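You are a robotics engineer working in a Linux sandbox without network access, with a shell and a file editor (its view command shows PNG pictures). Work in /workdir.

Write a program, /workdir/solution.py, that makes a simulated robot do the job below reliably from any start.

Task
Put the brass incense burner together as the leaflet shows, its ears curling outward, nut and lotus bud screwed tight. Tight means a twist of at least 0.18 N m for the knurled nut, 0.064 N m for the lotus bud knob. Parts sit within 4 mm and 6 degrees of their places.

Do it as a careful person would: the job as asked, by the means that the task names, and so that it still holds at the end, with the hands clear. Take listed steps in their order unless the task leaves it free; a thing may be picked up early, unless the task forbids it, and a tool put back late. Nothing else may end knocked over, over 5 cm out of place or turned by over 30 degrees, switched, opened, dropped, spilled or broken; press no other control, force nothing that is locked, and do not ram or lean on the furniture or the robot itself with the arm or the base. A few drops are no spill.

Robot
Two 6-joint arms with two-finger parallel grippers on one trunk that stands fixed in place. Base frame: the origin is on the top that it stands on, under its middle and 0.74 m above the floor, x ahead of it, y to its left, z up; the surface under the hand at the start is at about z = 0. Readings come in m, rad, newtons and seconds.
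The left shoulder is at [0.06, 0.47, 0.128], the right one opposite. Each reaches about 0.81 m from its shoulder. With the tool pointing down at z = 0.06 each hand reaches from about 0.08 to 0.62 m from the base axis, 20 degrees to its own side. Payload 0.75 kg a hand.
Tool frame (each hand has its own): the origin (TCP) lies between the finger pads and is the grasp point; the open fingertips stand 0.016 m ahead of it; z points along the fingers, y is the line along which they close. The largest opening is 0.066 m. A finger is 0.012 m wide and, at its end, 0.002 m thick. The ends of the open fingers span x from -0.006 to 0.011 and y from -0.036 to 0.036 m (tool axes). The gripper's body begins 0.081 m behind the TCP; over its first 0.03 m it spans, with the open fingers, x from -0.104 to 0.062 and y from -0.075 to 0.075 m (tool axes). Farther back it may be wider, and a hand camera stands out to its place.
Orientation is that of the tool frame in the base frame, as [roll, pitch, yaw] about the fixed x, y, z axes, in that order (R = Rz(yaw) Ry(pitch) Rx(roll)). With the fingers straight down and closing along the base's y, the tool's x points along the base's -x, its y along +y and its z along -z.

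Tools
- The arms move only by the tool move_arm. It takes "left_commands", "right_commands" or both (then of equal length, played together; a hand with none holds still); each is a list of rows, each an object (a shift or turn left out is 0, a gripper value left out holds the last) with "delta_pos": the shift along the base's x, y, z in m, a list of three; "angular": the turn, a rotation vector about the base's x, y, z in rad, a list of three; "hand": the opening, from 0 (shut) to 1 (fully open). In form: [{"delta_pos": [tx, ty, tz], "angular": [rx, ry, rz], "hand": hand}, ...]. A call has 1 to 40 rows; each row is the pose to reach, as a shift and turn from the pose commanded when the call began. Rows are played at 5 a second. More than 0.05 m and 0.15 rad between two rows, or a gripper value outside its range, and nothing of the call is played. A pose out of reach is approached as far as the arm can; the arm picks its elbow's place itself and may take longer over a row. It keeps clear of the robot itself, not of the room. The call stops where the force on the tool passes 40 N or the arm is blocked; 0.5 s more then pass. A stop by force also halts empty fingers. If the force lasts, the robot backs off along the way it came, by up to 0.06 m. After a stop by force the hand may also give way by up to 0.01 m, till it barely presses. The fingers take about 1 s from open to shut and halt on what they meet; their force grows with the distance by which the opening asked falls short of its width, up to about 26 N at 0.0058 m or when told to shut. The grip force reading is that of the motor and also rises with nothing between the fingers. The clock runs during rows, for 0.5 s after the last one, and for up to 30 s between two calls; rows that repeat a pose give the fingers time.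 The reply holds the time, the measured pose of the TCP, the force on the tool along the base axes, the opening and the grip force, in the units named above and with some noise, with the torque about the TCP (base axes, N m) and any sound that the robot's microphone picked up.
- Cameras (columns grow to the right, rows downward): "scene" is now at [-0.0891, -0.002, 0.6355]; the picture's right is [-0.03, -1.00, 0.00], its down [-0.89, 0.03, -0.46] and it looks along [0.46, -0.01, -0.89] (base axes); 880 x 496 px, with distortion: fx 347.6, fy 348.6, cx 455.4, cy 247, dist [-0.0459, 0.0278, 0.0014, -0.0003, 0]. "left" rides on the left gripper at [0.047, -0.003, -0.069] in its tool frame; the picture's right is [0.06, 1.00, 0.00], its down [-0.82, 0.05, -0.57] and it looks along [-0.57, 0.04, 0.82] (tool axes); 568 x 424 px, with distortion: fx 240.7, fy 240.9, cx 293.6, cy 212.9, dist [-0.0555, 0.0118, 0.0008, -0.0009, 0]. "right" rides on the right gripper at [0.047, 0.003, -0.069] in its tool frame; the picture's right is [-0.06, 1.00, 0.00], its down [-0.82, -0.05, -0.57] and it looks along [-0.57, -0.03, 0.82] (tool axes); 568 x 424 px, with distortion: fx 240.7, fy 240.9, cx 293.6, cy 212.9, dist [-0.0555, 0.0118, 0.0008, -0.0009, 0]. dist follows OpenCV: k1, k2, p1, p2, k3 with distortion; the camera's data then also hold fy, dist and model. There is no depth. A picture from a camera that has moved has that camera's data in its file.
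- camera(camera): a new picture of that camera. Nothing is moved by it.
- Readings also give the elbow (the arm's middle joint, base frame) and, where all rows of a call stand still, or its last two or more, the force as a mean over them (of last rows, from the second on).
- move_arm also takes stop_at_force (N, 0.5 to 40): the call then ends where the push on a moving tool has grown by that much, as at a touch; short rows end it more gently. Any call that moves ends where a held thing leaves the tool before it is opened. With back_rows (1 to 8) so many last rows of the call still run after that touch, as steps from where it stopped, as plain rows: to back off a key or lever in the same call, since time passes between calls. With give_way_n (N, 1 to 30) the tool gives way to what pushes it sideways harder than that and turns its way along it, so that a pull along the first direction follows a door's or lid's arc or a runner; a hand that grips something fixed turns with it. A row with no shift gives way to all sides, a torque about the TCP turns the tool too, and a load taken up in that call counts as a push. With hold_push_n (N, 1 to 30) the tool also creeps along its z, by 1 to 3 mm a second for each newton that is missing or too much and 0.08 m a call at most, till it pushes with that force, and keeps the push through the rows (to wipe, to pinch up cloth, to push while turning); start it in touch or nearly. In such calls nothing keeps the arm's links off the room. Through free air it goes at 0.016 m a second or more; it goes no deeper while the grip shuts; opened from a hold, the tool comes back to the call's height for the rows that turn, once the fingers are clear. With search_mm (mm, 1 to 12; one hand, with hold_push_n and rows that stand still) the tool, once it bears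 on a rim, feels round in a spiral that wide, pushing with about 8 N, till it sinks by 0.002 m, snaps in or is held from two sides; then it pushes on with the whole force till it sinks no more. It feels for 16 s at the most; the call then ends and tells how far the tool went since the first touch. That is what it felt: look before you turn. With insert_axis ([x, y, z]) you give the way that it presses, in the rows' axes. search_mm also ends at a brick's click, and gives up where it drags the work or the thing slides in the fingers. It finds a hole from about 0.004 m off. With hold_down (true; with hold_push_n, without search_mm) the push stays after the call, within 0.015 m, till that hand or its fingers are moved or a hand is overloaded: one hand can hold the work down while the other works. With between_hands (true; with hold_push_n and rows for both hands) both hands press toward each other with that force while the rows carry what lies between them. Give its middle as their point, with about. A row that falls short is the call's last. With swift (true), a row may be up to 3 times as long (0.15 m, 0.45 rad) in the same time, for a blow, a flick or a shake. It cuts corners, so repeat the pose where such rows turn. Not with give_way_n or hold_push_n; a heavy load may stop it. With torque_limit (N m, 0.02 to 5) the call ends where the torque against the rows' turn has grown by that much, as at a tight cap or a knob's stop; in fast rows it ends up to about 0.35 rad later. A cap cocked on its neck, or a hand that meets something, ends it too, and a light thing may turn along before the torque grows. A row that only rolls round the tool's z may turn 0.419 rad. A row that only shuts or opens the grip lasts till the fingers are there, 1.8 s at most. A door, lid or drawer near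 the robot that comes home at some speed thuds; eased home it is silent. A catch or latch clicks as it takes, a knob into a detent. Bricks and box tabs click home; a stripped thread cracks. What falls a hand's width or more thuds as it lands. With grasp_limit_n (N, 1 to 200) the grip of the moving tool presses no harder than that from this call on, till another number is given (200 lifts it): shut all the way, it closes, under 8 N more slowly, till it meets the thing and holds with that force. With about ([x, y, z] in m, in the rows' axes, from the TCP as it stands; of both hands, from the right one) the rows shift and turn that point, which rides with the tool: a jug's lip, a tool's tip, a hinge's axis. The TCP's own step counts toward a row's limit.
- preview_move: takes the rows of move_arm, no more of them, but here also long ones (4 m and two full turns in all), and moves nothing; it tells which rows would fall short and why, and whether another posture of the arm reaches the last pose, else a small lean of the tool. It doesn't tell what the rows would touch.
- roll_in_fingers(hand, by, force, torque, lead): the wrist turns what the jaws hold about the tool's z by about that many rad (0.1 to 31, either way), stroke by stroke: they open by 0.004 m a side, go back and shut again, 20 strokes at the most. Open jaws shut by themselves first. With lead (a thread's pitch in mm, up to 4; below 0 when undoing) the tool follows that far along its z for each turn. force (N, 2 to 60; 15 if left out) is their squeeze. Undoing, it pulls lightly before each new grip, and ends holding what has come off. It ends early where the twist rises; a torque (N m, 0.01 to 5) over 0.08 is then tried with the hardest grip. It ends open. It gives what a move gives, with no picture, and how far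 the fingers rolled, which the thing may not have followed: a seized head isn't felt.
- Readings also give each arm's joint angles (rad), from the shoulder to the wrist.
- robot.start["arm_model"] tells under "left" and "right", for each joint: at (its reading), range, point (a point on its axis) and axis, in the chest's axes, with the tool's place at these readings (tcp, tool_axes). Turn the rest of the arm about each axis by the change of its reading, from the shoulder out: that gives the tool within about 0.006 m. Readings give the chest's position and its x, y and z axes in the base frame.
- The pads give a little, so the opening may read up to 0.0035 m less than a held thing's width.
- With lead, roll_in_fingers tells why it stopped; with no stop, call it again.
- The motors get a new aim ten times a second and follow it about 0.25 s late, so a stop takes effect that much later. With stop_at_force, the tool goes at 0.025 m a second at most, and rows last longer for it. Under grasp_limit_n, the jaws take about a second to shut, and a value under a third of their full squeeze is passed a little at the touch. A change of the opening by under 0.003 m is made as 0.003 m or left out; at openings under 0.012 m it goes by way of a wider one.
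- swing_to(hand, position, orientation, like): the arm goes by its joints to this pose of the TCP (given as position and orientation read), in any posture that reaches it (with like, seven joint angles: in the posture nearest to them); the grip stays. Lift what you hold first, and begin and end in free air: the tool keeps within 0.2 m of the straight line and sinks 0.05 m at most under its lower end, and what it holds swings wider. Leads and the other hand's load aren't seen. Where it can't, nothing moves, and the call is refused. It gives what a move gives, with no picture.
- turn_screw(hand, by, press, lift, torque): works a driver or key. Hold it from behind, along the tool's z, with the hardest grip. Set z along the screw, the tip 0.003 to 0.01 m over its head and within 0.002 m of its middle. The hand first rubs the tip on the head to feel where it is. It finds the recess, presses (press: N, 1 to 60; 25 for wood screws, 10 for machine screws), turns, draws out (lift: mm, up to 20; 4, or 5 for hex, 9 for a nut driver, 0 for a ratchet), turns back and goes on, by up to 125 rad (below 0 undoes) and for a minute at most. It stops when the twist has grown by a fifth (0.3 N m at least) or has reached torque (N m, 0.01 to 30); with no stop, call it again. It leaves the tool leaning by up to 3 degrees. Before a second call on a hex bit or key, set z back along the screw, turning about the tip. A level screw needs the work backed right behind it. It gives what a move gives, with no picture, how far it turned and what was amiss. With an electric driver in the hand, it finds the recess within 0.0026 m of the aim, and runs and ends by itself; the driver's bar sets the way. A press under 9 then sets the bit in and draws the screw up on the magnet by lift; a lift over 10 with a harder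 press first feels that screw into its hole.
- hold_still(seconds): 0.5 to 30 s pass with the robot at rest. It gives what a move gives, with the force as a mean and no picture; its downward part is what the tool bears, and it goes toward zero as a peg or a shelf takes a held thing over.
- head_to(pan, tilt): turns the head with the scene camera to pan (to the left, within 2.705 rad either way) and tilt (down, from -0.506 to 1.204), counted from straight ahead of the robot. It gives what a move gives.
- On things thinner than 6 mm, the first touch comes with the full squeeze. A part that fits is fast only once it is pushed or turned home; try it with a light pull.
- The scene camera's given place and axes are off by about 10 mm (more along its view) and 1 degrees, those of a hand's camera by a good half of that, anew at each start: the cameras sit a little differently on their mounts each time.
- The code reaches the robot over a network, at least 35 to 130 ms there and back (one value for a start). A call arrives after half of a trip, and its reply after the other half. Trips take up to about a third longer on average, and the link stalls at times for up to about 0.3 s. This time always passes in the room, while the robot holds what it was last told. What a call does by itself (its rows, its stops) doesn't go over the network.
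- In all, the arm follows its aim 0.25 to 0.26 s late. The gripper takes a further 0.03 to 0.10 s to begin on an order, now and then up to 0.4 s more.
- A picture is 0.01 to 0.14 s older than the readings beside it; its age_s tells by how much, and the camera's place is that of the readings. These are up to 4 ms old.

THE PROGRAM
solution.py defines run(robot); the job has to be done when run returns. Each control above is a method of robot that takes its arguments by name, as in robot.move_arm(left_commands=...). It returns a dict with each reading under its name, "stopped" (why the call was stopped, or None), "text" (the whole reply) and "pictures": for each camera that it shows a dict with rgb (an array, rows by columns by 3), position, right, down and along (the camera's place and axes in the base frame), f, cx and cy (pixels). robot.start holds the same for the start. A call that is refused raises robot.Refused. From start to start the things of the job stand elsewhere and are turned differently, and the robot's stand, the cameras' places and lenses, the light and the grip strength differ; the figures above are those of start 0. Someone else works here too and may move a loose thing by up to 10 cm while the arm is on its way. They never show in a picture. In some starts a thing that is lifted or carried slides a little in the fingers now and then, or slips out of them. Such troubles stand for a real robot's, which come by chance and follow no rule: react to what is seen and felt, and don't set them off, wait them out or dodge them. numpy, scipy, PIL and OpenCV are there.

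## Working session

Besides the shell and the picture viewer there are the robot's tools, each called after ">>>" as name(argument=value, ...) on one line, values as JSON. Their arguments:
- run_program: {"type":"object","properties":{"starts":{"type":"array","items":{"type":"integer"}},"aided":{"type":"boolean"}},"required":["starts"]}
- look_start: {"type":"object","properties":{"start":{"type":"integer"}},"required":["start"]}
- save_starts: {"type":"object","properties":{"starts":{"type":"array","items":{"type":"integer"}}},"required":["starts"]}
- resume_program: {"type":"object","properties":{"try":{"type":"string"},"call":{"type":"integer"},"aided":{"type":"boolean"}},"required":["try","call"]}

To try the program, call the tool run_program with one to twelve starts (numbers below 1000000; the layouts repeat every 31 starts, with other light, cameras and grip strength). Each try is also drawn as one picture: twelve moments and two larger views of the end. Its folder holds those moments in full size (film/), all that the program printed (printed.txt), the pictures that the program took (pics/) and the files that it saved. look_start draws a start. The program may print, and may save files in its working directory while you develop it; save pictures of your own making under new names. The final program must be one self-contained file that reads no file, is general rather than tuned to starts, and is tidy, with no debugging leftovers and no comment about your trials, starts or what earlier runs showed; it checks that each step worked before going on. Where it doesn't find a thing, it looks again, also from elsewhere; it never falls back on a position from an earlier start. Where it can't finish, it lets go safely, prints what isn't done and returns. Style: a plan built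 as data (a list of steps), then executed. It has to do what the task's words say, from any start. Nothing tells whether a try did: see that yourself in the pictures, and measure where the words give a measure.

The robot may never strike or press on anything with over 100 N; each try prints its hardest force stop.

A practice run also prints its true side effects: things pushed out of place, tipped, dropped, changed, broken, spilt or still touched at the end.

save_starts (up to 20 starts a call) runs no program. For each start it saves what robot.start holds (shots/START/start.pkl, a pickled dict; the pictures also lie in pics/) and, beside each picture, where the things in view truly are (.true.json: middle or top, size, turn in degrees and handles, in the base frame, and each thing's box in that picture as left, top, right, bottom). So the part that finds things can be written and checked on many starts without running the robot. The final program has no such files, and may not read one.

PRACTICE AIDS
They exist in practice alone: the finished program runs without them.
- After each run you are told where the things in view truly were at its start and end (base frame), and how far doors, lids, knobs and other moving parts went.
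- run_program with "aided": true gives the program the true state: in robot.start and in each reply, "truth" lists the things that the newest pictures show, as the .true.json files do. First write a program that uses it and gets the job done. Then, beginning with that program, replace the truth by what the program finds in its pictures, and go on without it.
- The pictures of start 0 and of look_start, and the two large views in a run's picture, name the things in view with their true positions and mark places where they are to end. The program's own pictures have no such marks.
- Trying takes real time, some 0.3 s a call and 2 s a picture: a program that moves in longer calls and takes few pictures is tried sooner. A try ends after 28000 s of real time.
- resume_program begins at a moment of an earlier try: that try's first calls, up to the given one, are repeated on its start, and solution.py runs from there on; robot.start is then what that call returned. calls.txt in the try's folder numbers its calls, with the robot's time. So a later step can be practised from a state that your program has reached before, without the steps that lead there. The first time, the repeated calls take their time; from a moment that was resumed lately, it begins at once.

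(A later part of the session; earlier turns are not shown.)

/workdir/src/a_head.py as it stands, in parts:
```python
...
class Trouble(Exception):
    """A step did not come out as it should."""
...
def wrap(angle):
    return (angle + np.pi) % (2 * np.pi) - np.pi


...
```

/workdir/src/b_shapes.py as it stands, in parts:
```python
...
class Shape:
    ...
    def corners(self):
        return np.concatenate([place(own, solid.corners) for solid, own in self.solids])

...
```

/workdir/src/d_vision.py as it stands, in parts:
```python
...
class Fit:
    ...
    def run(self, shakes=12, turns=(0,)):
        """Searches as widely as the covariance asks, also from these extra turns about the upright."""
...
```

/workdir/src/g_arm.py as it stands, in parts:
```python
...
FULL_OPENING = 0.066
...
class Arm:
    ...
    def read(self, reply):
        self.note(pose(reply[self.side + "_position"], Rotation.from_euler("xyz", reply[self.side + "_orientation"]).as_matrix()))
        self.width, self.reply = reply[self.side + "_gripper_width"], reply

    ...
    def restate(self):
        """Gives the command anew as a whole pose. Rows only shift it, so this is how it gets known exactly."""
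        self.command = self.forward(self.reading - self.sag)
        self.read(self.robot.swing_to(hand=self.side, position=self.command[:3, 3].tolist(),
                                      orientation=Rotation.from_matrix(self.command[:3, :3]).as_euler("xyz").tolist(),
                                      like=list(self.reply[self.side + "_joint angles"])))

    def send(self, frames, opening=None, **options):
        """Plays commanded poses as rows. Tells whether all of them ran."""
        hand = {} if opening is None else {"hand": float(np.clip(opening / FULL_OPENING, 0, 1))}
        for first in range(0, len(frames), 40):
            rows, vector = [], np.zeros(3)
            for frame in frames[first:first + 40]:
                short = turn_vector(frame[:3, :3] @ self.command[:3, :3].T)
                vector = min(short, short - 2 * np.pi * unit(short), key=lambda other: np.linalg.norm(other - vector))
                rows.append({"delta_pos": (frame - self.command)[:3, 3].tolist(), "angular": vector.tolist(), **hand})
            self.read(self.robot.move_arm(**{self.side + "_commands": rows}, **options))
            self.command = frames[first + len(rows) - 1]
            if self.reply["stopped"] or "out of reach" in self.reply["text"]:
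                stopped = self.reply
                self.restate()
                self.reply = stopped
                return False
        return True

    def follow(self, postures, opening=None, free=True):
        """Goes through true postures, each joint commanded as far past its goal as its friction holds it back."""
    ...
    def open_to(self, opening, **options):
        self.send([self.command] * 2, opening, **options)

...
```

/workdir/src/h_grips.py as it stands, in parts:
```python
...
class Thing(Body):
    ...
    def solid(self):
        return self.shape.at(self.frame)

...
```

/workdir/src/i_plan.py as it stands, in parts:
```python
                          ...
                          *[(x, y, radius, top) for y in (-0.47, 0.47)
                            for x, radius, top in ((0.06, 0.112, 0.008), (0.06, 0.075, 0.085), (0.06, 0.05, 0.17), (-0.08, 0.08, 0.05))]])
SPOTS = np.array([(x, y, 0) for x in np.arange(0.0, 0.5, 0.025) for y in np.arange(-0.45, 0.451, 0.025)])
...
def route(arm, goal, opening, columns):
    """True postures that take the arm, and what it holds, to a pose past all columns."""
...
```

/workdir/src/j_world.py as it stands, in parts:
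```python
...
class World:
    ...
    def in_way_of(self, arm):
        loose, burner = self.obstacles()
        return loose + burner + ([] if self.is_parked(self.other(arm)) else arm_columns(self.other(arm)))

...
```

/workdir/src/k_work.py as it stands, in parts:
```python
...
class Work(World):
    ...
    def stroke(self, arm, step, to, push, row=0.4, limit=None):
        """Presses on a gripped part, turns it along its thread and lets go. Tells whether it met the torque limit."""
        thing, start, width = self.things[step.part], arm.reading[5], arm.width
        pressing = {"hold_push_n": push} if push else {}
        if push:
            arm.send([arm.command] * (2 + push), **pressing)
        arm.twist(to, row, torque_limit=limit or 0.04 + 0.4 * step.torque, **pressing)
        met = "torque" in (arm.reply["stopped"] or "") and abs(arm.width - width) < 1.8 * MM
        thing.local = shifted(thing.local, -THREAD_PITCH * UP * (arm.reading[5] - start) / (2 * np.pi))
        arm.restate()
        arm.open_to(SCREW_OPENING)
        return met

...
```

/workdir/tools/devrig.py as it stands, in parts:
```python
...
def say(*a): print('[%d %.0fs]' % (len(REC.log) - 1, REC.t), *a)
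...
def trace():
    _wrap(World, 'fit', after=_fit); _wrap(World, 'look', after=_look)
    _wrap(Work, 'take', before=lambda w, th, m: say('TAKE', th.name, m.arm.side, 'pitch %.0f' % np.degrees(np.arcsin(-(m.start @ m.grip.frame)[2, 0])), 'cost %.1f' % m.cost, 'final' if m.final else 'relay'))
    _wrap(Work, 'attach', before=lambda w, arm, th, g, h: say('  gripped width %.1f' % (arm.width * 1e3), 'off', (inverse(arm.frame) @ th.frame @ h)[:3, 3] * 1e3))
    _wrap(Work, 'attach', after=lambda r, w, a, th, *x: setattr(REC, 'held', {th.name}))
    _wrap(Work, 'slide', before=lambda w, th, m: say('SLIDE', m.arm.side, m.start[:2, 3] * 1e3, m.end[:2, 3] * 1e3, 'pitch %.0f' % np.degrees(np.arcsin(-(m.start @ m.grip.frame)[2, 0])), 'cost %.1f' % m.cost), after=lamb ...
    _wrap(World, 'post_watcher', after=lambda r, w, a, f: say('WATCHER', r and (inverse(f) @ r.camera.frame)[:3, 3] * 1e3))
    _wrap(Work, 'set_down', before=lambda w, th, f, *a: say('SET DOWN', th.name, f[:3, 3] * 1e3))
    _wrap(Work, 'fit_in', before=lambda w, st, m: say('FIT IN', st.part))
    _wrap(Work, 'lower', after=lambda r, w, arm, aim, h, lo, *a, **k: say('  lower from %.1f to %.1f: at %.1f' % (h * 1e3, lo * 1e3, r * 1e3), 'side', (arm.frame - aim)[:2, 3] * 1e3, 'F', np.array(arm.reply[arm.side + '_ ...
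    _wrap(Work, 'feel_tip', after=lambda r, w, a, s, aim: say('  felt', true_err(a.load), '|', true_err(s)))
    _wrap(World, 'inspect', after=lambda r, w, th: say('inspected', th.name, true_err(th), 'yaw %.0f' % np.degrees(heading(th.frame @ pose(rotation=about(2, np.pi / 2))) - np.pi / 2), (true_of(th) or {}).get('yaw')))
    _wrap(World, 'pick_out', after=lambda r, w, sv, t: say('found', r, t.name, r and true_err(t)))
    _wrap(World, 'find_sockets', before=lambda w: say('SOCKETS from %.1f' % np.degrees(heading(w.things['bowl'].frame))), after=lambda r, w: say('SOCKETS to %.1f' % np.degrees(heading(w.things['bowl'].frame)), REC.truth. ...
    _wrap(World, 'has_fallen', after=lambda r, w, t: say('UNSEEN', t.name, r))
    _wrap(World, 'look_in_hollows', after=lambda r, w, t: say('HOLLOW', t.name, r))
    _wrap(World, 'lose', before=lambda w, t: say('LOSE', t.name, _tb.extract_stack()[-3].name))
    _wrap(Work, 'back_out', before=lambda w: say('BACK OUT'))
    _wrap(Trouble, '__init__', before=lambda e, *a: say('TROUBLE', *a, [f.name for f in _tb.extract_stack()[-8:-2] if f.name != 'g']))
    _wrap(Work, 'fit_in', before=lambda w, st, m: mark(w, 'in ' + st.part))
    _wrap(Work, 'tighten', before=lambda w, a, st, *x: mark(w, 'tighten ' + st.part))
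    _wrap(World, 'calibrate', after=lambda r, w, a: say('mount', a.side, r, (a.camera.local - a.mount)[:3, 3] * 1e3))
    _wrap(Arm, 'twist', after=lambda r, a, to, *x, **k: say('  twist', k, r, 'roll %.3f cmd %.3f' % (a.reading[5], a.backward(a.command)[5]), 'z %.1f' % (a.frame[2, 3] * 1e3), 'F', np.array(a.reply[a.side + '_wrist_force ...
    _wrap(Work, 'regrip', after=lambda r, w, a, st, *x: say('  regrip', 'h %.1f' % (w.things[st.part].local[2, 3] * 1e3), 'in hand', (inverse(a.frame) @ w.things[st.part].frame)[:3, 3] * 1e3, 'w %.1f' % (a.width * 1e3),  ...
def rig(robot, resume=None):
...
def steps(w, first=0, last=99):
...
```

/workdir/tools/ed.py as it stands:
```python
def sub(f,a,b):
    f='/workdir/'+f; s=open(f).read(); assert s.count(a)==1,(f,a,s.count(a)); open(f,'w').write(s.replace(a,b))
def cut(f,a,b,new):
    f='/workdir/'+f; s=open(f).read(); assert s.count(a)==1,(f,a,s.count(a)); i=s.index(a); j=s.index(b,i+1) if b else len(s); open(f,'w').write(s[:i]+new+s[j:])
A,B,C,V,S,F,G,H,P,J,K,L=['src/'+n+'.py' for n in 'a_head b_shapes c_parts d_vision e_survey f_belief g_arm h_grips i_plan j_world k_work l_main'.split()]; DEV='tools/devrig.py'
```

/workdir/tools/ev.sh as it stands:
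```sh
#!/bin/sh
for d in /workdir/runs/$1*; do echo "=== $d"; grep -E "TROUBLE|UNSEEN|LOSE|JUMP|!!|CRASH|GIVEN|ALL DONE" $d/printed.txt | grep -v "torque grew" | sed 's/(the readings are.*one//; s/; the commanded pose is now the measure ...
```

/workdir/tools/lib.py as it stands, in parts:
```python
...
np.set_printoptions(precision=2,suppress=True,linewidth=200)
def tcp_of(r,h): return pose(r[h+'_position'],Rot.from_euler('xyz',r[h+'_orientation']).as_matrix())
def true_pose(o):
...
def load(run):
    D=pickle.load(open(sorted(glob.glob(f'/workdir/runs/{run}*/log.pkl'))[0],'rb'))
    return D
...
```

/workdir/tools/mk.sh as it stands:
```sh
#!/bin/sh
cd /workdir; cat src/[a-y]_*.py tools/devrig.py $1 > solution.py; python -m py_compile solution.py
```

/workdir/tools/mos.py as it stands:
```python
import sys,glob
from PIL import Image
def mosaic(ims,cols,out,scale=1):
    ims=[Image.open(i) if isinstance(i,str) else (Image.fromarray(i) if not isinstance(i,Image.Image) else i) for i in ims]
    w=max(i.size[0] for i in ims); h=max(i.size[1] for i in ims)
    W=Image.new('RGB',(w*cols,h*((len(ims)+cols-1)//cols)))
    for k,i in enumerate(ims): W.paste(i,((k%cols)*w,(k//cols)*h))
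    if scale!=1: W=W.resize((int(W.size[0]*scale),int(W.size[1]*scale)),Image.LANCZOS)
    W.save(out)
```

```bash
cd /workdir/tools; python - <<'EOF'
from lib import *
import re
for run,cs in(('026_start55',range(269,274)),('026_start43',range(319,324))):
  D=load(run)
  for c in cs:
    n,k,r=D['log'][c]; s='right' if run.endswith('55') else 'right'
    for s in('left','right'):
        if s+'_commands' in k or k.get('hand')==s: print(c,n,len(k.get(s+'_commands',[])),{a:b for a,b in k.items() if a in('torque_limit','hold_push_n')},'t',r['t'],'roll',r[s+'_joint angles'][-1],'T',r[s+'_wrist_torque'],'F',r[s+'_wrist_force'],'g',r[s+'_gripper_force'],(r['stopped'] or'')[:90])
print([o for l in D['log'][300:330] for o in l[2].get('truth',[]) if 'nut' in o['name']][-1])
for d in sorted(glob.glob('/workdir/runs/02[56]*/printed.txt')):
    t=open(d).read(); out=[]
    for part in('nut','bud'):
        if 'mark tighten '+part not in t: continue
        seg=t[t.index('mark tighten '+part):]; seg=seg[:seg.index('mark put_in') if part=='nut' and 'mark put_in' in seg else None]
        rolls=re.findall(r'twist (\{.*?\}) (\w+) roll (\S+)',seg); a=None; o=[]
        for k,ok,ro in rolls:
            if 'limit' in k: o.append('%.2f%s'%(float(ro)-a,'' if ok=='False' else '!'))
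            else: a=float(ro)
        ys=re.findall(r"regrip.*?'%s': \(\S+ (\S+)\).*?'%s': \(\S+ (\S+)\)"%(part,'bowl' if part=='nut' else 'lid'),seg)
        out.append('%s %s %s'%(part,' '.join(o),[int(wrap(np.radians(float(a)-float(b)))*57.3) for a,b in ys]))
    print(d.split('/')[-2],*out)
EOF
```

```text
269 move_arm 2 {} t 449.5 roll 0.497 T [-0.07, 0.22, -0.04] F [1.6, -5.7, 0.5] g 31.2 
270 move_arm 5 {'hold_push_n': 3} t 451.1 roll 0.497 T [0.35, 0.13, -0.02] F [2.2, -9.6, 8.5] g 30.6 
271 move_arm 32 {'torque_limit': 0.32, 'hold_push_n': 3} t 452.5 roll 0.456 T [0.3, 0.26, -0.17] F [2.9, -6.6, 4.1] g 30.9 stopped in row 4 (left hand): the torque grew by the amount asked; the commanded pose is n
272 swing_to 0 {} t 453.2 roll 0.456 T [-0.35, 0.01, 0.0] F [-1.8, 9.0, -0.2] g 30.9 
273 swing_to 0 {} t 454.0 roll 0.456 T [-0.42, 0.04, 0.01] F [-2.4, 8.3, -0.1] g 31.6 
319 move_arm 2 {} t 522.3 roll 0.492 T [-0.13, -0.17, -0.01] F [-1.3, 1.0, -0.3] g 27.3 
320 move_arm 5 {'hold_push_n': 3} t 523.9 roll 0.492 T [0.55, 0.05, 0.0] F [0.8, -4.6, 12.7] g 26.8 
321 move_arm 32 {'torque_limit': 0.32, 'hold_push_n': 3} t 528.4 roll 0.269 T [-0.17, -0.2, -0.05] F [0.1, 0.9, 0.0] g 27.7 stopped in row 11 (left hand): the torque grew by the amount asked; the commanded pose is 
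322 swing_to 0 {} t 529.2 roll 0.269 T [-0.29, -0.35, 0.0] F [-2.4, 6.9, 0.0] g 27.2 
323 swing_to 0 {} t 530.0 roll 0.269 T [-0.27, -0.32, 0.03] F [-2.5, 7.0, 1.4] g 27.1 
{'name': 'knurled nut', 'centre': [0.179, 0.06, 0.083], 'size': [0.027, 0.027, 0.039], 'yaw': -11.0, 'tilt': 0, 'foot_top_z': [0.064, 0.103]}
025_start33 nut 0.29 0.07 [-35, -51] bud 0.15 0.16 [-78, -82]
025_start39
025_start42 nut 0.38 0.40 [-94, -97] bud 0.77! 0.16 0.25 0.29 0.03 [-16, -23, -23, -22, -23]
025_start45 nut 0.06 0.05 [73, 70] bud 0.04 0.78! 0.03 [75, 75, 75]
025_start46 nut 0.04 0.03 [89, 87] bud 0.04 0.38 [-89, -88]
025_start49 nut 0.49 0.04 [112, 97] bud 0.02 0.02 [27, 27]
025_start53 nut 0.46 0.47 [12, -2] bud 0.47 0.70 0.13 0.02 [-160, -161, -162, -161]
025_start54
026_start32 nut 0.78! 0.73 0.21 [-43, -87, -117] bud 0.29 0.29 0.20 0.17 0.10 0.11 0.16 0.15 [-151, -151, -151, -151, -151, -151, -151, -150]
026_start34 nut 0.36 0.38 [-76, -80] bud 0.15 0.33 [-36, -41]
026_start35 nut 0.32 0.32 [-78, -80] bud 0.14 0.23 [-122, -122]
026_start37 nut 0.22 0.22 [124, 111] bud 0.25 0.18 [52, 52]
026_start38 nut 0.57 0.09 [-114, -137] bud 0.14 0.19 0.23 0.05 0.02 [109, 110, 110, 110, 110]
026_start39 nut 0.75 0.24 [134, 112] bud -0.01 0.05 [-168, -168]
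026_start43 nut 0.22 0.24 [67, 66] bud 0.13 0.29 [-11, -10]
026_start54 nut 0.28 0.24 [133, 117] bud 0.08 0.11 [78, 77]
026_start55 nut 0.03 0.06 [-52, -53] bud 0.26 0.10 [174, 172]
026_start61 nut 0.23 0.20 [54, 48] bud 0.07 0.13 [97, 95]
```

```bash
cd /workdir/tools; python - <<'EOF'
from ed import *
sub(P,"((0.06, 0.112, 0.008), (0.06, 0.075, 0.085), (0.06, 0.05, 0.17), (-0.08, 0.08, 0.05))","((0.06, 0.112, 0.008), (0.06, 0.09, 0.1), (0.06, 0.065, 0.18), (-0.08, 0.08, 0.05))")
from lib import *
import re
for d in sorted(glob.glob('/workdir/runs/02[456]*/printed.txt')):
    t=open(d).read(); D=pickle.load(open(d.replace('printed.txt','log.pkl'),'rb'))
    cs=[int(c) for c in re.findall(r'\[(\d+) \d+s\]\s+gripped',t)]
    g=[]
    for c in cs:
        n,k,r=D['log'][c]; s='left' if 'left_commands' in k else 'right'; g.append(r[s+'_gripper_force'])
    print(d.split('/')[-2][4:],len(g),'%.0f'%np.median(g) if g else '','SLIP' if 'LOSE' in t and 'back_out\n' in t else '',end=' | ')
print()
for run,a,b in(('026_start38',176,180),('026_start38',574,579),('025_start46',98,101),('025_start46',152,157)):
    D=load(run)
    for c in range(a,b):
        n,k,r=D['log'][c]
        if n=='camera': continue
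        s='left' if 'left_commands' in k or k.get('hand')=='left' else 'right'
        print(run,c,n,len(k.get(s+'_commands',[])),'t',r['t'],'z',r[s+'_position'][2],'w',r[s+'_gripper_width'],'g',r[s+'_gripper_force'],(r['stopped'] or '')[:18],[(o['centre'],o['tilt']) for o in r.get('truth',[]) if o['name'].split()[-1] in('nut','knob')][:2] or '')
EOF
(OMP_NUM_THREADS=1 python plansim.py 'range(0,31,2)' > /tmp/p0.txt 2>&1 &); OMP_NUM_THREADS=1 timeout 500 python plansim.py 'range(1,31,2)' > /tmp/p1.txt 2>&1; sleep 30; cat /tmp/p0.txt /tmp/p1.txt | wc -l;  grep -E "FAIL|NOWATCH|\((1[6-9]|[2-9][0-9])\)|Error" /tmp/p0.txt /tmp/p1.txt | cut -c1-250
```

```text
start1 7 31  | start11 6 24  | start14 9 29 SLIP | start2 11 33  | start30 13 33  | start5 12 33  | start8 0   | start33 11 33  | start39 2 27  | start42 12 26  | start45 12 33  | start46 16 33 SLIP | start49 13 29  | start53 11 23  | start54 4 27  | start32 11 23  | start34 12 33  | start35 12 30  | start37 11 24  | start38 16 26 SLIP | start39 13 27  | start43 12 27  | start54 11 27  | start55 11 31  | start61 12 33  | 
026_start38 176 move_arm 4 t 296.7 z 0.03 w 0.053 g 0.1  [([0.126, -0.19, 0.013], 90), ([0.453, 0.188, 0.013], 90)]
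026_start38 178 move_arm 2 t 298.4 z 0.0293 w 0.0251 g 26.2  [([0.126, -0.19, 0.013], 90), ([0.453, 0.188, 0.013], 90)]
026_start38 179 move_arm 6 t 300.5 z 0.0601 w 0.0 g 20.5 stopped in row 6 ( [([0.126, -0.192, 0.013], 90), ([0.453, 0.188, 0.013], 90)]
026_start38 575 move_arm 2 t 891.3 z 0.0208 w 0.0255 g 26.0  [([0.453, 0.188, 0.013], 90)]
026_start38 576 move_arm 6 t 893.2 z 0.0549 w 0.0255 g 25.7  [([0.453, 0.187, 0.047], 90)]
026_start38 578 move_arm 40 t 901.1 z 0.0582 w 0.0 g 20.6 stopped in row 11  [([0.368, 0.223, 0.013], 90)]
025_start46 99 move_arm 2 t 174.9 z 0.0201 w 0.0248 g 32.9  [([0.121, -0.175, 0.013], 90), ([0.451, -0.004, 0.013], 90)]
025_start46 100 move_arm 6 t 177.2 z 0.0567 w 0.0 g 25.1 stopped in row 6 ( [([0.121, -0.172, 0.013], 90), ([0.451, -0.004, 0.013], 90)]
025_start46 152 move_arm 2 t 252.8 z 0.0282 w 0.0248 g 33.3  [([0.12, -0.172, 0.013], 90), ([0.451, -0.004, 0.013], 90)]
025_start46 153 move_arm 6 t 254.6 z 0.0528 w 0.0248 g 33.3  [([0.12, -0.171, 0.037], 89), ([0.451, -0.004, 0.013], 90)]
025_start46 155 move_arm 40 t 267.8 z 0.1003 w 0.0212 g 0.0  [([0.008, 0.152, 0.029], 50), ([0.451, -0.004, 0.013], 90)]
025_start46 156 move_arm 2 t 268.9 z 0.0933 w 0.0 g 24.6 stopped in row 1 ( [([0.024, 0.141, 0.013], 90), ([0.451, -0.004, 0.013], 90)]
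31
/tmp/p0.txt:6 slide r+0(0.5) [0.   0.12] stem:r+0(0) bowl:l+0(5) nut:r-33(6),r+0 ear:l+0(2),W98/250 ear:l+15(3),W97/250 neck:r-15(1) cup:r+15(0) lid:l+0(0) bud:r-22(16),r-39,l+0 27s
/tmp/p0.txt:14 slide r+0(0.2) [ 0.04 -0.07] stem:l+0(0) bud:*,l+50(4) bowl:r+0(5) nut:l-22(17),l-39,l+0 ear:r+0(3),W86/250 ear:r+0(9),W109/220 neck:l+0(0) cup:l-15(0) lid:r+15(0) bud:r+0(0) 24s
```

```bash
cd /workdir; cat > /tmp/t5.py <<'EOF'
def run(robot):
    w = rig(robot); dice = np.random.default_rng(int(abs(robot.start['left_position'][0]) * 1e4))
    todo = {'stem', 'bowl', 'first ear', 'second ear', 'neck', 'cup', 'lid'}
    def travel(arm, goal, opening=None):
        way = route(arm, goal, opening or arm.width, w.in_way_of(arm))
        if arm.load and arm.load.name in todo:
            todo.remove(arm.load.name); k = int(len(way) * dice.uniform(0.05, 0.6)) + 1
            arm.follow(way[:k]); say('DROP', arm.load.name, 'lowest %.0f' % (arm.load.solid.corners[:, 2].min() * 1e3), arm.load.middle * 1e3)
            arm.open_to(min(arm.width + 0.012, FULL_OPENING)); robot.hold_still(seconds=0.6); arm.open_to(0)
            raise Trouble('sabotage')
        arm.follow(way, opening)
    w.travel = travel
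    steps(w)
EOF
sed -i 's/TROUBLE|UNSEEN/TROUBLE|DROP|HOLLOW.*True|UNSEEN/' tools/ev.sh; sh tools/mk.sh /tmp/t5.py
```

```text
(no output)
```

>>> run_program(starts=[62,66,71,79,81], aided=true)

```text
start 62: the program ran to its end; ended at 790 s after 460 calls; force stops 0; side effects: none; picture: runs/027_start62/film.png
truly, at the start (base frame, m): burner foot middle [0.181, -0.047, 0.04], turned 111.0 degrees; burner stem middle [0.399, -0.427, 0.018], turned 64.0 degrees; burner bowl middle [0.182, 0.143, 0.028], turned -93.0 degrees; burner ear middle [0.187, 0.3, 0.05], turned -102.0 degrees; burner ear middle [0.204, 0.377, 0.05], turned 78.0 degrees; burner neck middle [0.337, -0.226, 0.014], turned -102.0 degrees; copper ash cup middle [0.282, -0.368, 0.018], turned 109.0 degrees; burner lid middle [0.456, 0.251, 0.037], turned 105.0 degrees; knurled nut middle [0.108, -0.239, 0.013], turned -2.0 degrees; lotus bud knob middle [0.424, 0.134, 0.013], turned -170.0 degrees; leaflet middle [0.58, -0.165, 0.133], turned -94.0 degrees; ear stand middle [0.195, 0.339, 0.014], turned -102.0 degrees
truly, at the end (base frame, m): burner foot middle [0.182, -0.048, 0.04], turned 109.0 degrees; burner bowl middle [0.181, -0.048, 0.088], turned -135.0 degrees; burner ear middle [0.187, 0.299, 0.05], turned -102.0 degrees; burner ear middle [0.087, 0.327, 0.019], turned -46.0 degrees; burner neck middle [0.337, -0.226, 0.014], turned -102.0 degrees; copper ash cup middle [0.267, -0.384, 0.018], turned 137.0 degrees; burner lid middle [0.456, 0.251, 0.037], turned 105.0 degrees; knurled nut middle [0.182, -0.048, 0.083], turned -101.0 degrees; lotus bud knob middle [0.424, 0.134, 0.013], turned -170.0 degrees; ear stand middle [0.196, 0.337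, 0.014], turned -102.0 degrees; leaflet middle [0.58, -0.165, 0.133], turned -94.0 degrees
                                                                                                                                                                                                                                                                                                                                                                                                                                                                                           
[448 774s] BACK OUT

start 66: the program ran to its end; ended at 721 s after 485 calls; force stops 0; side effects: none; picture: runs/027_start66/film.png
truly, at the start (base frame, m): burner foot middle [0.156, -0.043, 0.04], turned 47.0 degrees; burner stem middle [0.012, -0.318, 0.018], turned 128.0 degrees; burner bowl middle [0.168, 0.193, 0.028], turned 14.0 degrees; burner ear middle [0.2, 0.319, 0.05], turned -87.0 degrees; burner ear middle [0.196, 0.397, 0.05], turned 93.0 degrees; burner neck middle [0.331, -0.198, 0.014], turned -76.0 degrees; copper ash cup middle [0.199, -0.208, 0.018], turned 45.0 degrees; burner lid middle [0.353, 0.228, 0.037], turned -60.0 degrees; knurled nut middle [0.33, 0.016, 0.013], turned 35.0 degrees; lotus bud knob middle [0.301, -0.299, 0.013], turned -126.0 degrees; leaflet middle [0.552, 0.082, 0.133], turned -88.0 degrees; ear stand middle [0.198, 0.358, 0.014], turned -87.0 degrees
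truly, at the end (base frame, m): burner foot middle [0.156, -0.043, 0.04], turned 47.0 degrees; burner stem middle [0.156, -0.042, 0.042], turned 81.0 degrees; burner bowl middle [0.156, -0.043, 0.088], turned 55.0 degrees; burner ear middle [0.199, 0.319, 0.05], turned -87.0 degrees; burner ear middle [0.187, 0.31, 0.011], turned 7.0 degrees; burner neck middle [0.331, -0.198, 0.014], turned -76.0 degrees; copper ash cup middle [0.199, -0.208, 0.018], turned 45.0 degrees; burner lid middle [0.353, 0.228, 0.037], turned -60.0 degrees; knurled nut middle [0.156, -0.043, 0.083], turned 84.0 degrees; lotus bud knob middle [0.301, -0.299, 0.013], turned -126.0 degrees; ear stand middle [0.197, 0.358, 0.014], turned -87.0 degrees
                                                                                                                                                                                                                                                                                                                                                                                                                                                                                           
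[473 707s] BACK OUT

start 71: the program ran to its end; ended at 1173 s after 696 calls; force stops 0; side effects: burner neck is still touched; picture: runs/027_start71/film.png
truly, at the start (base frame, m): burner foot middle [0.241, 0.045, 0.04], turned 177.0 degrees; burner stem middle [0.31, 0.177, 0.018], turned -132.0 degrees; burner bowl middle [0.191, -0.156, 0.028], turned -60.0 degrees; burner ear middle [0.165, -0.302, 0.05], turned 98.0 degrees; burner ear middle [0.174, -0.38, 0.05], turned -82.0 degrees; burner neck middle [0.103, 0.259, 0.014], turned 141.0 degrees; copper ash cup middle [0.389, 0.314, 0.018], turned -21.0 degrees; burner lid middle [-0.03, -0.21, 0.037], turned -160.0 degrees; knurled nut middle [0.38, 0.16, 0.013], turned -79.0 degrees; lotus bud knob middle [0.049, 0.138, 0.013], turned 112.0 degrees; ear stand middle [0.17, -0.341, 0.014], turned 98.0 degrees
truly, at the end (base frame, m): burner foot middle [0.191, 0.036, 0.04], turned 179.0 degrees; burner bowl middle [0.191, 0.036, 0.088], turned -35.0 degrees; burner ear middle [0.122, 0.084, 0.122], turned 145.0 degrees; burner ear middle [0.258, -0.013, 0.122], turned -35.0 degrees; burner neck middle [0.049, 0.073, 0.025], turned 64.0 degrees; copper ash cup middle [0.389, 0.314, 0.018], turned -21.0 degrees; burner lid middle [-0.03, -0.21, 0.037], turned -160.0 degrees; knurled nut middle [0.191, 0.036, 0.083], turned -2.0 degrees; lotus bud knob middle [0.044, 0.148, 0.013], turned -124.0 degrees; ear stand middle [0.169, -0.341, 0.014], turned 97.0 degrees
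                                                                                                                                                                                                                                                                                                                                                                                                                                                                                          
[682 1158s] BACK OUT

start 79: the program ran to its end; ended at 1233 s after 814 calls; force stops 1, the hardest at 43 N; side effects: none; picture: runs/027_start79/film.png
truly, at the start (base frame, m): burner foot middle [0.321, 0.061, 0.04], turned -138.0 degrees; burner stem middle [0.101, -0.073, 0.018], turned -123.0 degrees; burner bowl middle [0.126, 0.269, 0.028], turned -29.0 degrees; burner ear middle [0.335, 0.384, 0.05], turned -90.0 degrees; burner ear middle [0.335, 0.462, 0.05], turned 90.0 degrees; burner neck middle [0.371, -0.141, 0.014], turned -38.0 degrees; copper ash cup middle [0.207, -0.192, 0.018], turned 60.0 degrees; burner lid middle [0.393, 0.231, 0.037], turned -130.0 degrees; knurled nut middle [0.292, -0.382, 0.013], turned 152.0 degrees; lotus bud knob middle [0.098, 0.066, 0.013], turned -54.0 degrees; leaflet middle [0.626, -0.008, 0.133], turned -93.0 degrees; ear stand middle [0.335, 0.423, 0.014], turned -90.0 degrees
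truly, at the end (base frame, m): burner foot middle [0.308, 0.071, 0.04], turned -143.0 degrees; burner bowl middle [0.307, 0.071, 0.088], turned 22.0 degrees; burner ear middle [0.385, 0.102, 0.122], turned 22.0 degrees; burner ear middle [0.23, 0.039, 0.122], turned -158.0 degrees; burner neck middle [0.307, 0.07, 0.123], turned 49.0 degrees; burner lid middle [0.306, 0.07, 0.156], turned 0.0 degrees; lotus bud knob middle [0.306, 0.07, 0.203], turned -166.0 degrees; ear stand middle [0.336, 0.423, 0.014], turned -90.0 degrees
                                                                                                                                                                                                                                                                                                                                                                                                                                                                                          
[798 1221s] BACK OUT

start 81: the program ran to its end; ended at 1207 s after 787 calls; force stops 0; side effects: burner ear1 was dropped, not set down; burner ash was dropped, not set down; burner lid was dropped, not set down; burner neck was dropped, not set down; picture: runs/027_start81/film.png
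truly, at the start (base frame, m): burner foot middle [0.272, 0.042, 0.04], turned -91.0 degrees; burner stem middle [0.102, 0.091, 0.018], turned -57.0 degrees; burner bowl middle [0.414, 0.224, 0.028], turned -148.0 degrees; burner ear middle [0.167, 0.334, 0.05], turned -111.0 degrees; burner ear middle [0.196, 0.407, 0.05], turned 69.0 degrees; burner neck middle [0.432, -0.184, 0.014], turned 167.0 degrees; copper ash cup middle [0.086, -0.261, 0.018], turned -175.0 degrees; burner lid middle [0.35, 0.412, 0.037], turned 12.0 degrees; knurled nut middle [0.242, -0.073, 0.013], turned -31.0 degrees; lotus bud knob middle [0.195, 0.152, 0.013], turned -100.0 degrees; ear stand middle [0.182, 0.371, 0.014], turned -111.0 degrees; leaflet middle [0.652, 0.057, 0.133], turned -87.0 degrees
truly, at the end (base frame, m): burner foot middle [0.269, 0.042, 0.04], turned -94.0 degrees; burner bowl middle [0.269, 0.042, 0.088], turned -153.0 degrees; burner ear middle [0.344, 0.08, 0.122], turned 27.0 degrees; burner ear middle [0.194, 0.004, 0.122], turned -153.0 degrees; burner neck middle [0.27, 0.043, 0.123], turned -109.0 degrees; copper ash cup middle [0.27, 0.042, 0.133], turned 153.0 degrees; burner lid middle [0.093, 0.24, 0.025], turned 92.0 degrees; lotus bud knob middle [0.204, 0.219, 0.013], turned -133.0 degrees; ear stand middle [0.18, 0.375, 0.014], turned -109.0 degrees
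                                                                                                                                                                                                                                                                                                                                                                                                                                                                                          
[770 1188s] BACK OUT
```

```bash
cd /workdir; sh tools/ev.sh 027 60 | grep -v "is not where\|sabotage\|back_out$" | cut -c1-135
```

```text
=== /workdir/runs/027_start62
[28 58s] DROP stem lowest 95 [ 347.3 -313.1 113.9]
[28 59s] JUMP cup [0.282, -0.368, 0.018] [0.267, -0.384, 0.018] tilt 0
[94 166s] DROP bowl lowest 112 [186.4 21.8 140.4]
[302 506s] DROP first ear lowest 140 [203.2 335.1 180.2]
[303 507s] !! move_arm None ['heard: thud']
[320 536s] LOSE first ear inspect
[336 566s] LOSE first ear inspect
[352 596s] LOSE first ear inspect
[368 625s] LOSE first ear inspect
[384 655s] LOSE first ear inspect
[400 685s] LOSE first ear inspect
[416 714s] LOSE first ear inspect
[432 744s] LOSE first ear inspect
[448 774s] LOSE first ear inspect
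[448 774s] GIVEN UP
=== /workdir/runs/027_start66
[27 46s] DROP stem lowest 108 [ 19.1 -315.7 127. ]
[28 48s] !! move_arm None ['heard: thud']
[91 154s] DROP bowl lowest 72 [143.4 148.6 100.2]
[326 529s] LOSE foot see
[355 576s] DROP first ear lowest 131 [187.7 279. 161. ]
[356 577s] !! move_arm None ['heard: thud, thud']
[389 627s] TROUBLE no hand gets there to look ['put_in_socket', 'put_on', 'carry', 'inspect', 'go_to_see']
[401 638s] TROUBLE no hand gets there to look ['put_in_socket', 'put_on', 'carry', 'inspect', 'go_to_see']
[413 650s] TROUBLE no hand gets there to look ['put_in_socket', 'put_on', 'carry', 'inspect', 'go_to_see']
[425 661s] TROUBLE no hand gets there to look ['put_in_socket', 'put_on', 'carry', 'inspect', 'go_to_see']
[437 673s] TROUBLE no hand gets there to look ['put_in_socket', 'put_on', 'carry', 'inspect', 'go_to_see']
[449 684s] TROUBLE no hand gets there to look ['put_in_socket', 'put_on', 'carry', 'inspect', 'go_to_see']
[461 696s] TROUBLE no hand gets there to look ['put_in_socket', 'put_on', 'carry', 'inspect', 'go_to_see']
[473 707s] TROUBLE no hand gets there to look ['put_in_socket', 'put_on', 'carry', 'inspect', 'go_to_see']
[473 707s] TROUBLE no hand gets there to look ['_run_module_as_main', '_run_code', '<module>', 'run', 'steps', 'perform']
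[473 707s] GIVEN UP
=== /workdir/runs/027_start71
[29 53s] JUMP foot [0.241, 0.045, 0.04] [0.198, 0.035, 0.04] tilt 0
[47 78s] DROP stem lowest 41 [295.8 168.3 59.2]
[102 160s] JUMP bowl [0.191, -0.156, 0.028] [0.243, -0.116, 0.028] tilt 0
[104 160s] LOSE bowl see
[130 208s] DROP bowl lowest 95 [234.8 -44.2 123.6]
[338 540s] DROP first ear lowest 201 [ 201.2 -180.1 243.5]
[339 541s] !! move_arm None ['heard: thud, thud']
[438 695s] TROUBLE the right arm was stopped: out of reach ['take', 'close_on', 'reach_for', 'settle', 'line', 'follow']
[464 728s] DROP second ear lowest 65 [ 188.7 -361.5 108.7]
[465 730s] !! move_arm None ['heard: thud']
[564 885s] DROP neck lowest 253 [170.7 115.8 267. ]
[565 886s] !! move_arm None ['heard: thud']
[579 918s] LOSE neck see
[592 949s] LOSE neck see
[605 980s] LOSE neck see
[618 1010s] LOSE neck see
[631 1041s] LOSE neck see
[644 1072s] LOSE neck see
[656 1097s] LOSE neck see
[669 1128s] LOSE neck see
[682 1158s] LOSE neck see
[682 1158s] GIVEN UP
=== /workdir/runs/027_start79
[25 51s] JUMP foot [0.321, 0.061, 0.04] [0.313, 0.071, 0.04] tilt 0
[43 83s] DROP stem lowest 69 [198.2 13.8 87.5]
[110 173s] DROP bowl lowest 63 [165.5 204.2 91.1]
[315 497s] DROP first ear lowest 123 [342.5 427.6 166. ]
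[316 499s] !! move_arm None ['heard: thud']
[340 539s] !! move_arm stopped in row 4 (left hand): the force on the tool passed its limit at 43 N []
[341 540s] TROUBLE the left arm was stopped: stopped in row 4 (left hand): the force on the tool passed its limit at 43 N ['take', 'clo
[422 659s] DROP second ear lowest 110 [332.1 289. 152.6]
[423 661s] !! move_arm None ['heard: thud']
[492 772s] DROP neck lowest 110 [ 368. -145.9 127.4]
[493 774s] !! move_arm None ['heard: thud']
[547 852s] DROP cup lowest 178 [ 210.7 -166.9 197.7]
[548 854s] !! move_arm None ['heard: thud']
[608 937s] DROP lid lowest 44 [364. 224.9 82.1]
[798 1221s] ALL DONE
=== /workdir/runs/027_start81
[28 52s] DROP stem lowest 95 [185.8 107.4 113.8]
[28 53s] JUMP bud [0.195, 0.152, 0.013] [0.213, 0.226, 0.013] tilt 90
[40 69s] LOSE bud note_gone
[119 208s] DROP bowl lowest 74 [350.5 117.3 102.7]
[295 478s] TROUBLE the left arm was stopped: out of reach ['take', 'close_on', 'reach_for', 'settle', 'line', 'follow']
[327 524s] DROP first ear lowest 149 [208.7 318.7 183.7]
[328 526s] !! move_arm None ['heard: thud']
[428 695s] DROP second ear lowest 81 [217.2 283.1 124.7]
[429 696s] !! move_arm None ['heard: thud']
[523 836s] DROP neck lowest 127 [ 427.6 -162.7 142.3]
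[524 837s] !! move_arm None ['heard: thud']
[593 925s] DROP cup lowest 201 [ 150.2 -148.1 221.4]
[594 926s] !! move_arm None ['heard: thud']
[648 1001s] !! move_arm stopped in row 6 (left hand): the held thing left the tool []
[649 1002s] TROUBLE the left arm was stopped: stopped in row 6 (left hand): the held thing left the tool ['put_on', 'carry', 'take', 'l
[671 1026s] DROP lid lowest 148 [384.4 329. 185.1]
[671 1028s] JUMP bud [0.211, 0.227, 0.013] [0.203, 0.218, 0.013] tilt 90
[672 1028s] !! move_arm None ['heard: thud']
[685 1046s] LOSE lid see
[697 1065s] LOSE lid see
[709 1084s] LOSE lid see
[721 1103s] LOSE lid see
[733 1122s] LOSE lid see
[745 1140s] LOSE lid see
[757 1162s] LOSE lid see
[770 1188s] LOSE lid see
[770 1188s] GIVEN UP
```

```bash
cd /workdir; wc -l src/*; ls; ls tools
```

```text
    89 src/a_head.py
   137 src/b_shapes.py
    76 src/c_parts.py
   278 src/d_vision.py
   105 src/e_survey.py
    78 src/f_belief.py
   193 src/g_arm.py
   116 src/h_grips.py
   225 src/i_plan.py
   338 src/j_world.py
   499 src/k_work.py
    42 src/l_main.py
  2176 total
__pycache__
pics
runs
shots
solution.py
src
start0
tools
view
bundle.py
col.py
dev.py
devrig.py
ed.py
ev.sh
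fin.py
fing.py
hid.py
insp.py
insp2.py
kin.py
lay.py
leaf.py
lib.py
log.sh
mk.sh
mos.py
ov.py
ovl.py
plansim.py
prof.py
q6.py
qtest.py
refit.py
rel.py
surveytest.py
sv.py
vis.py
```

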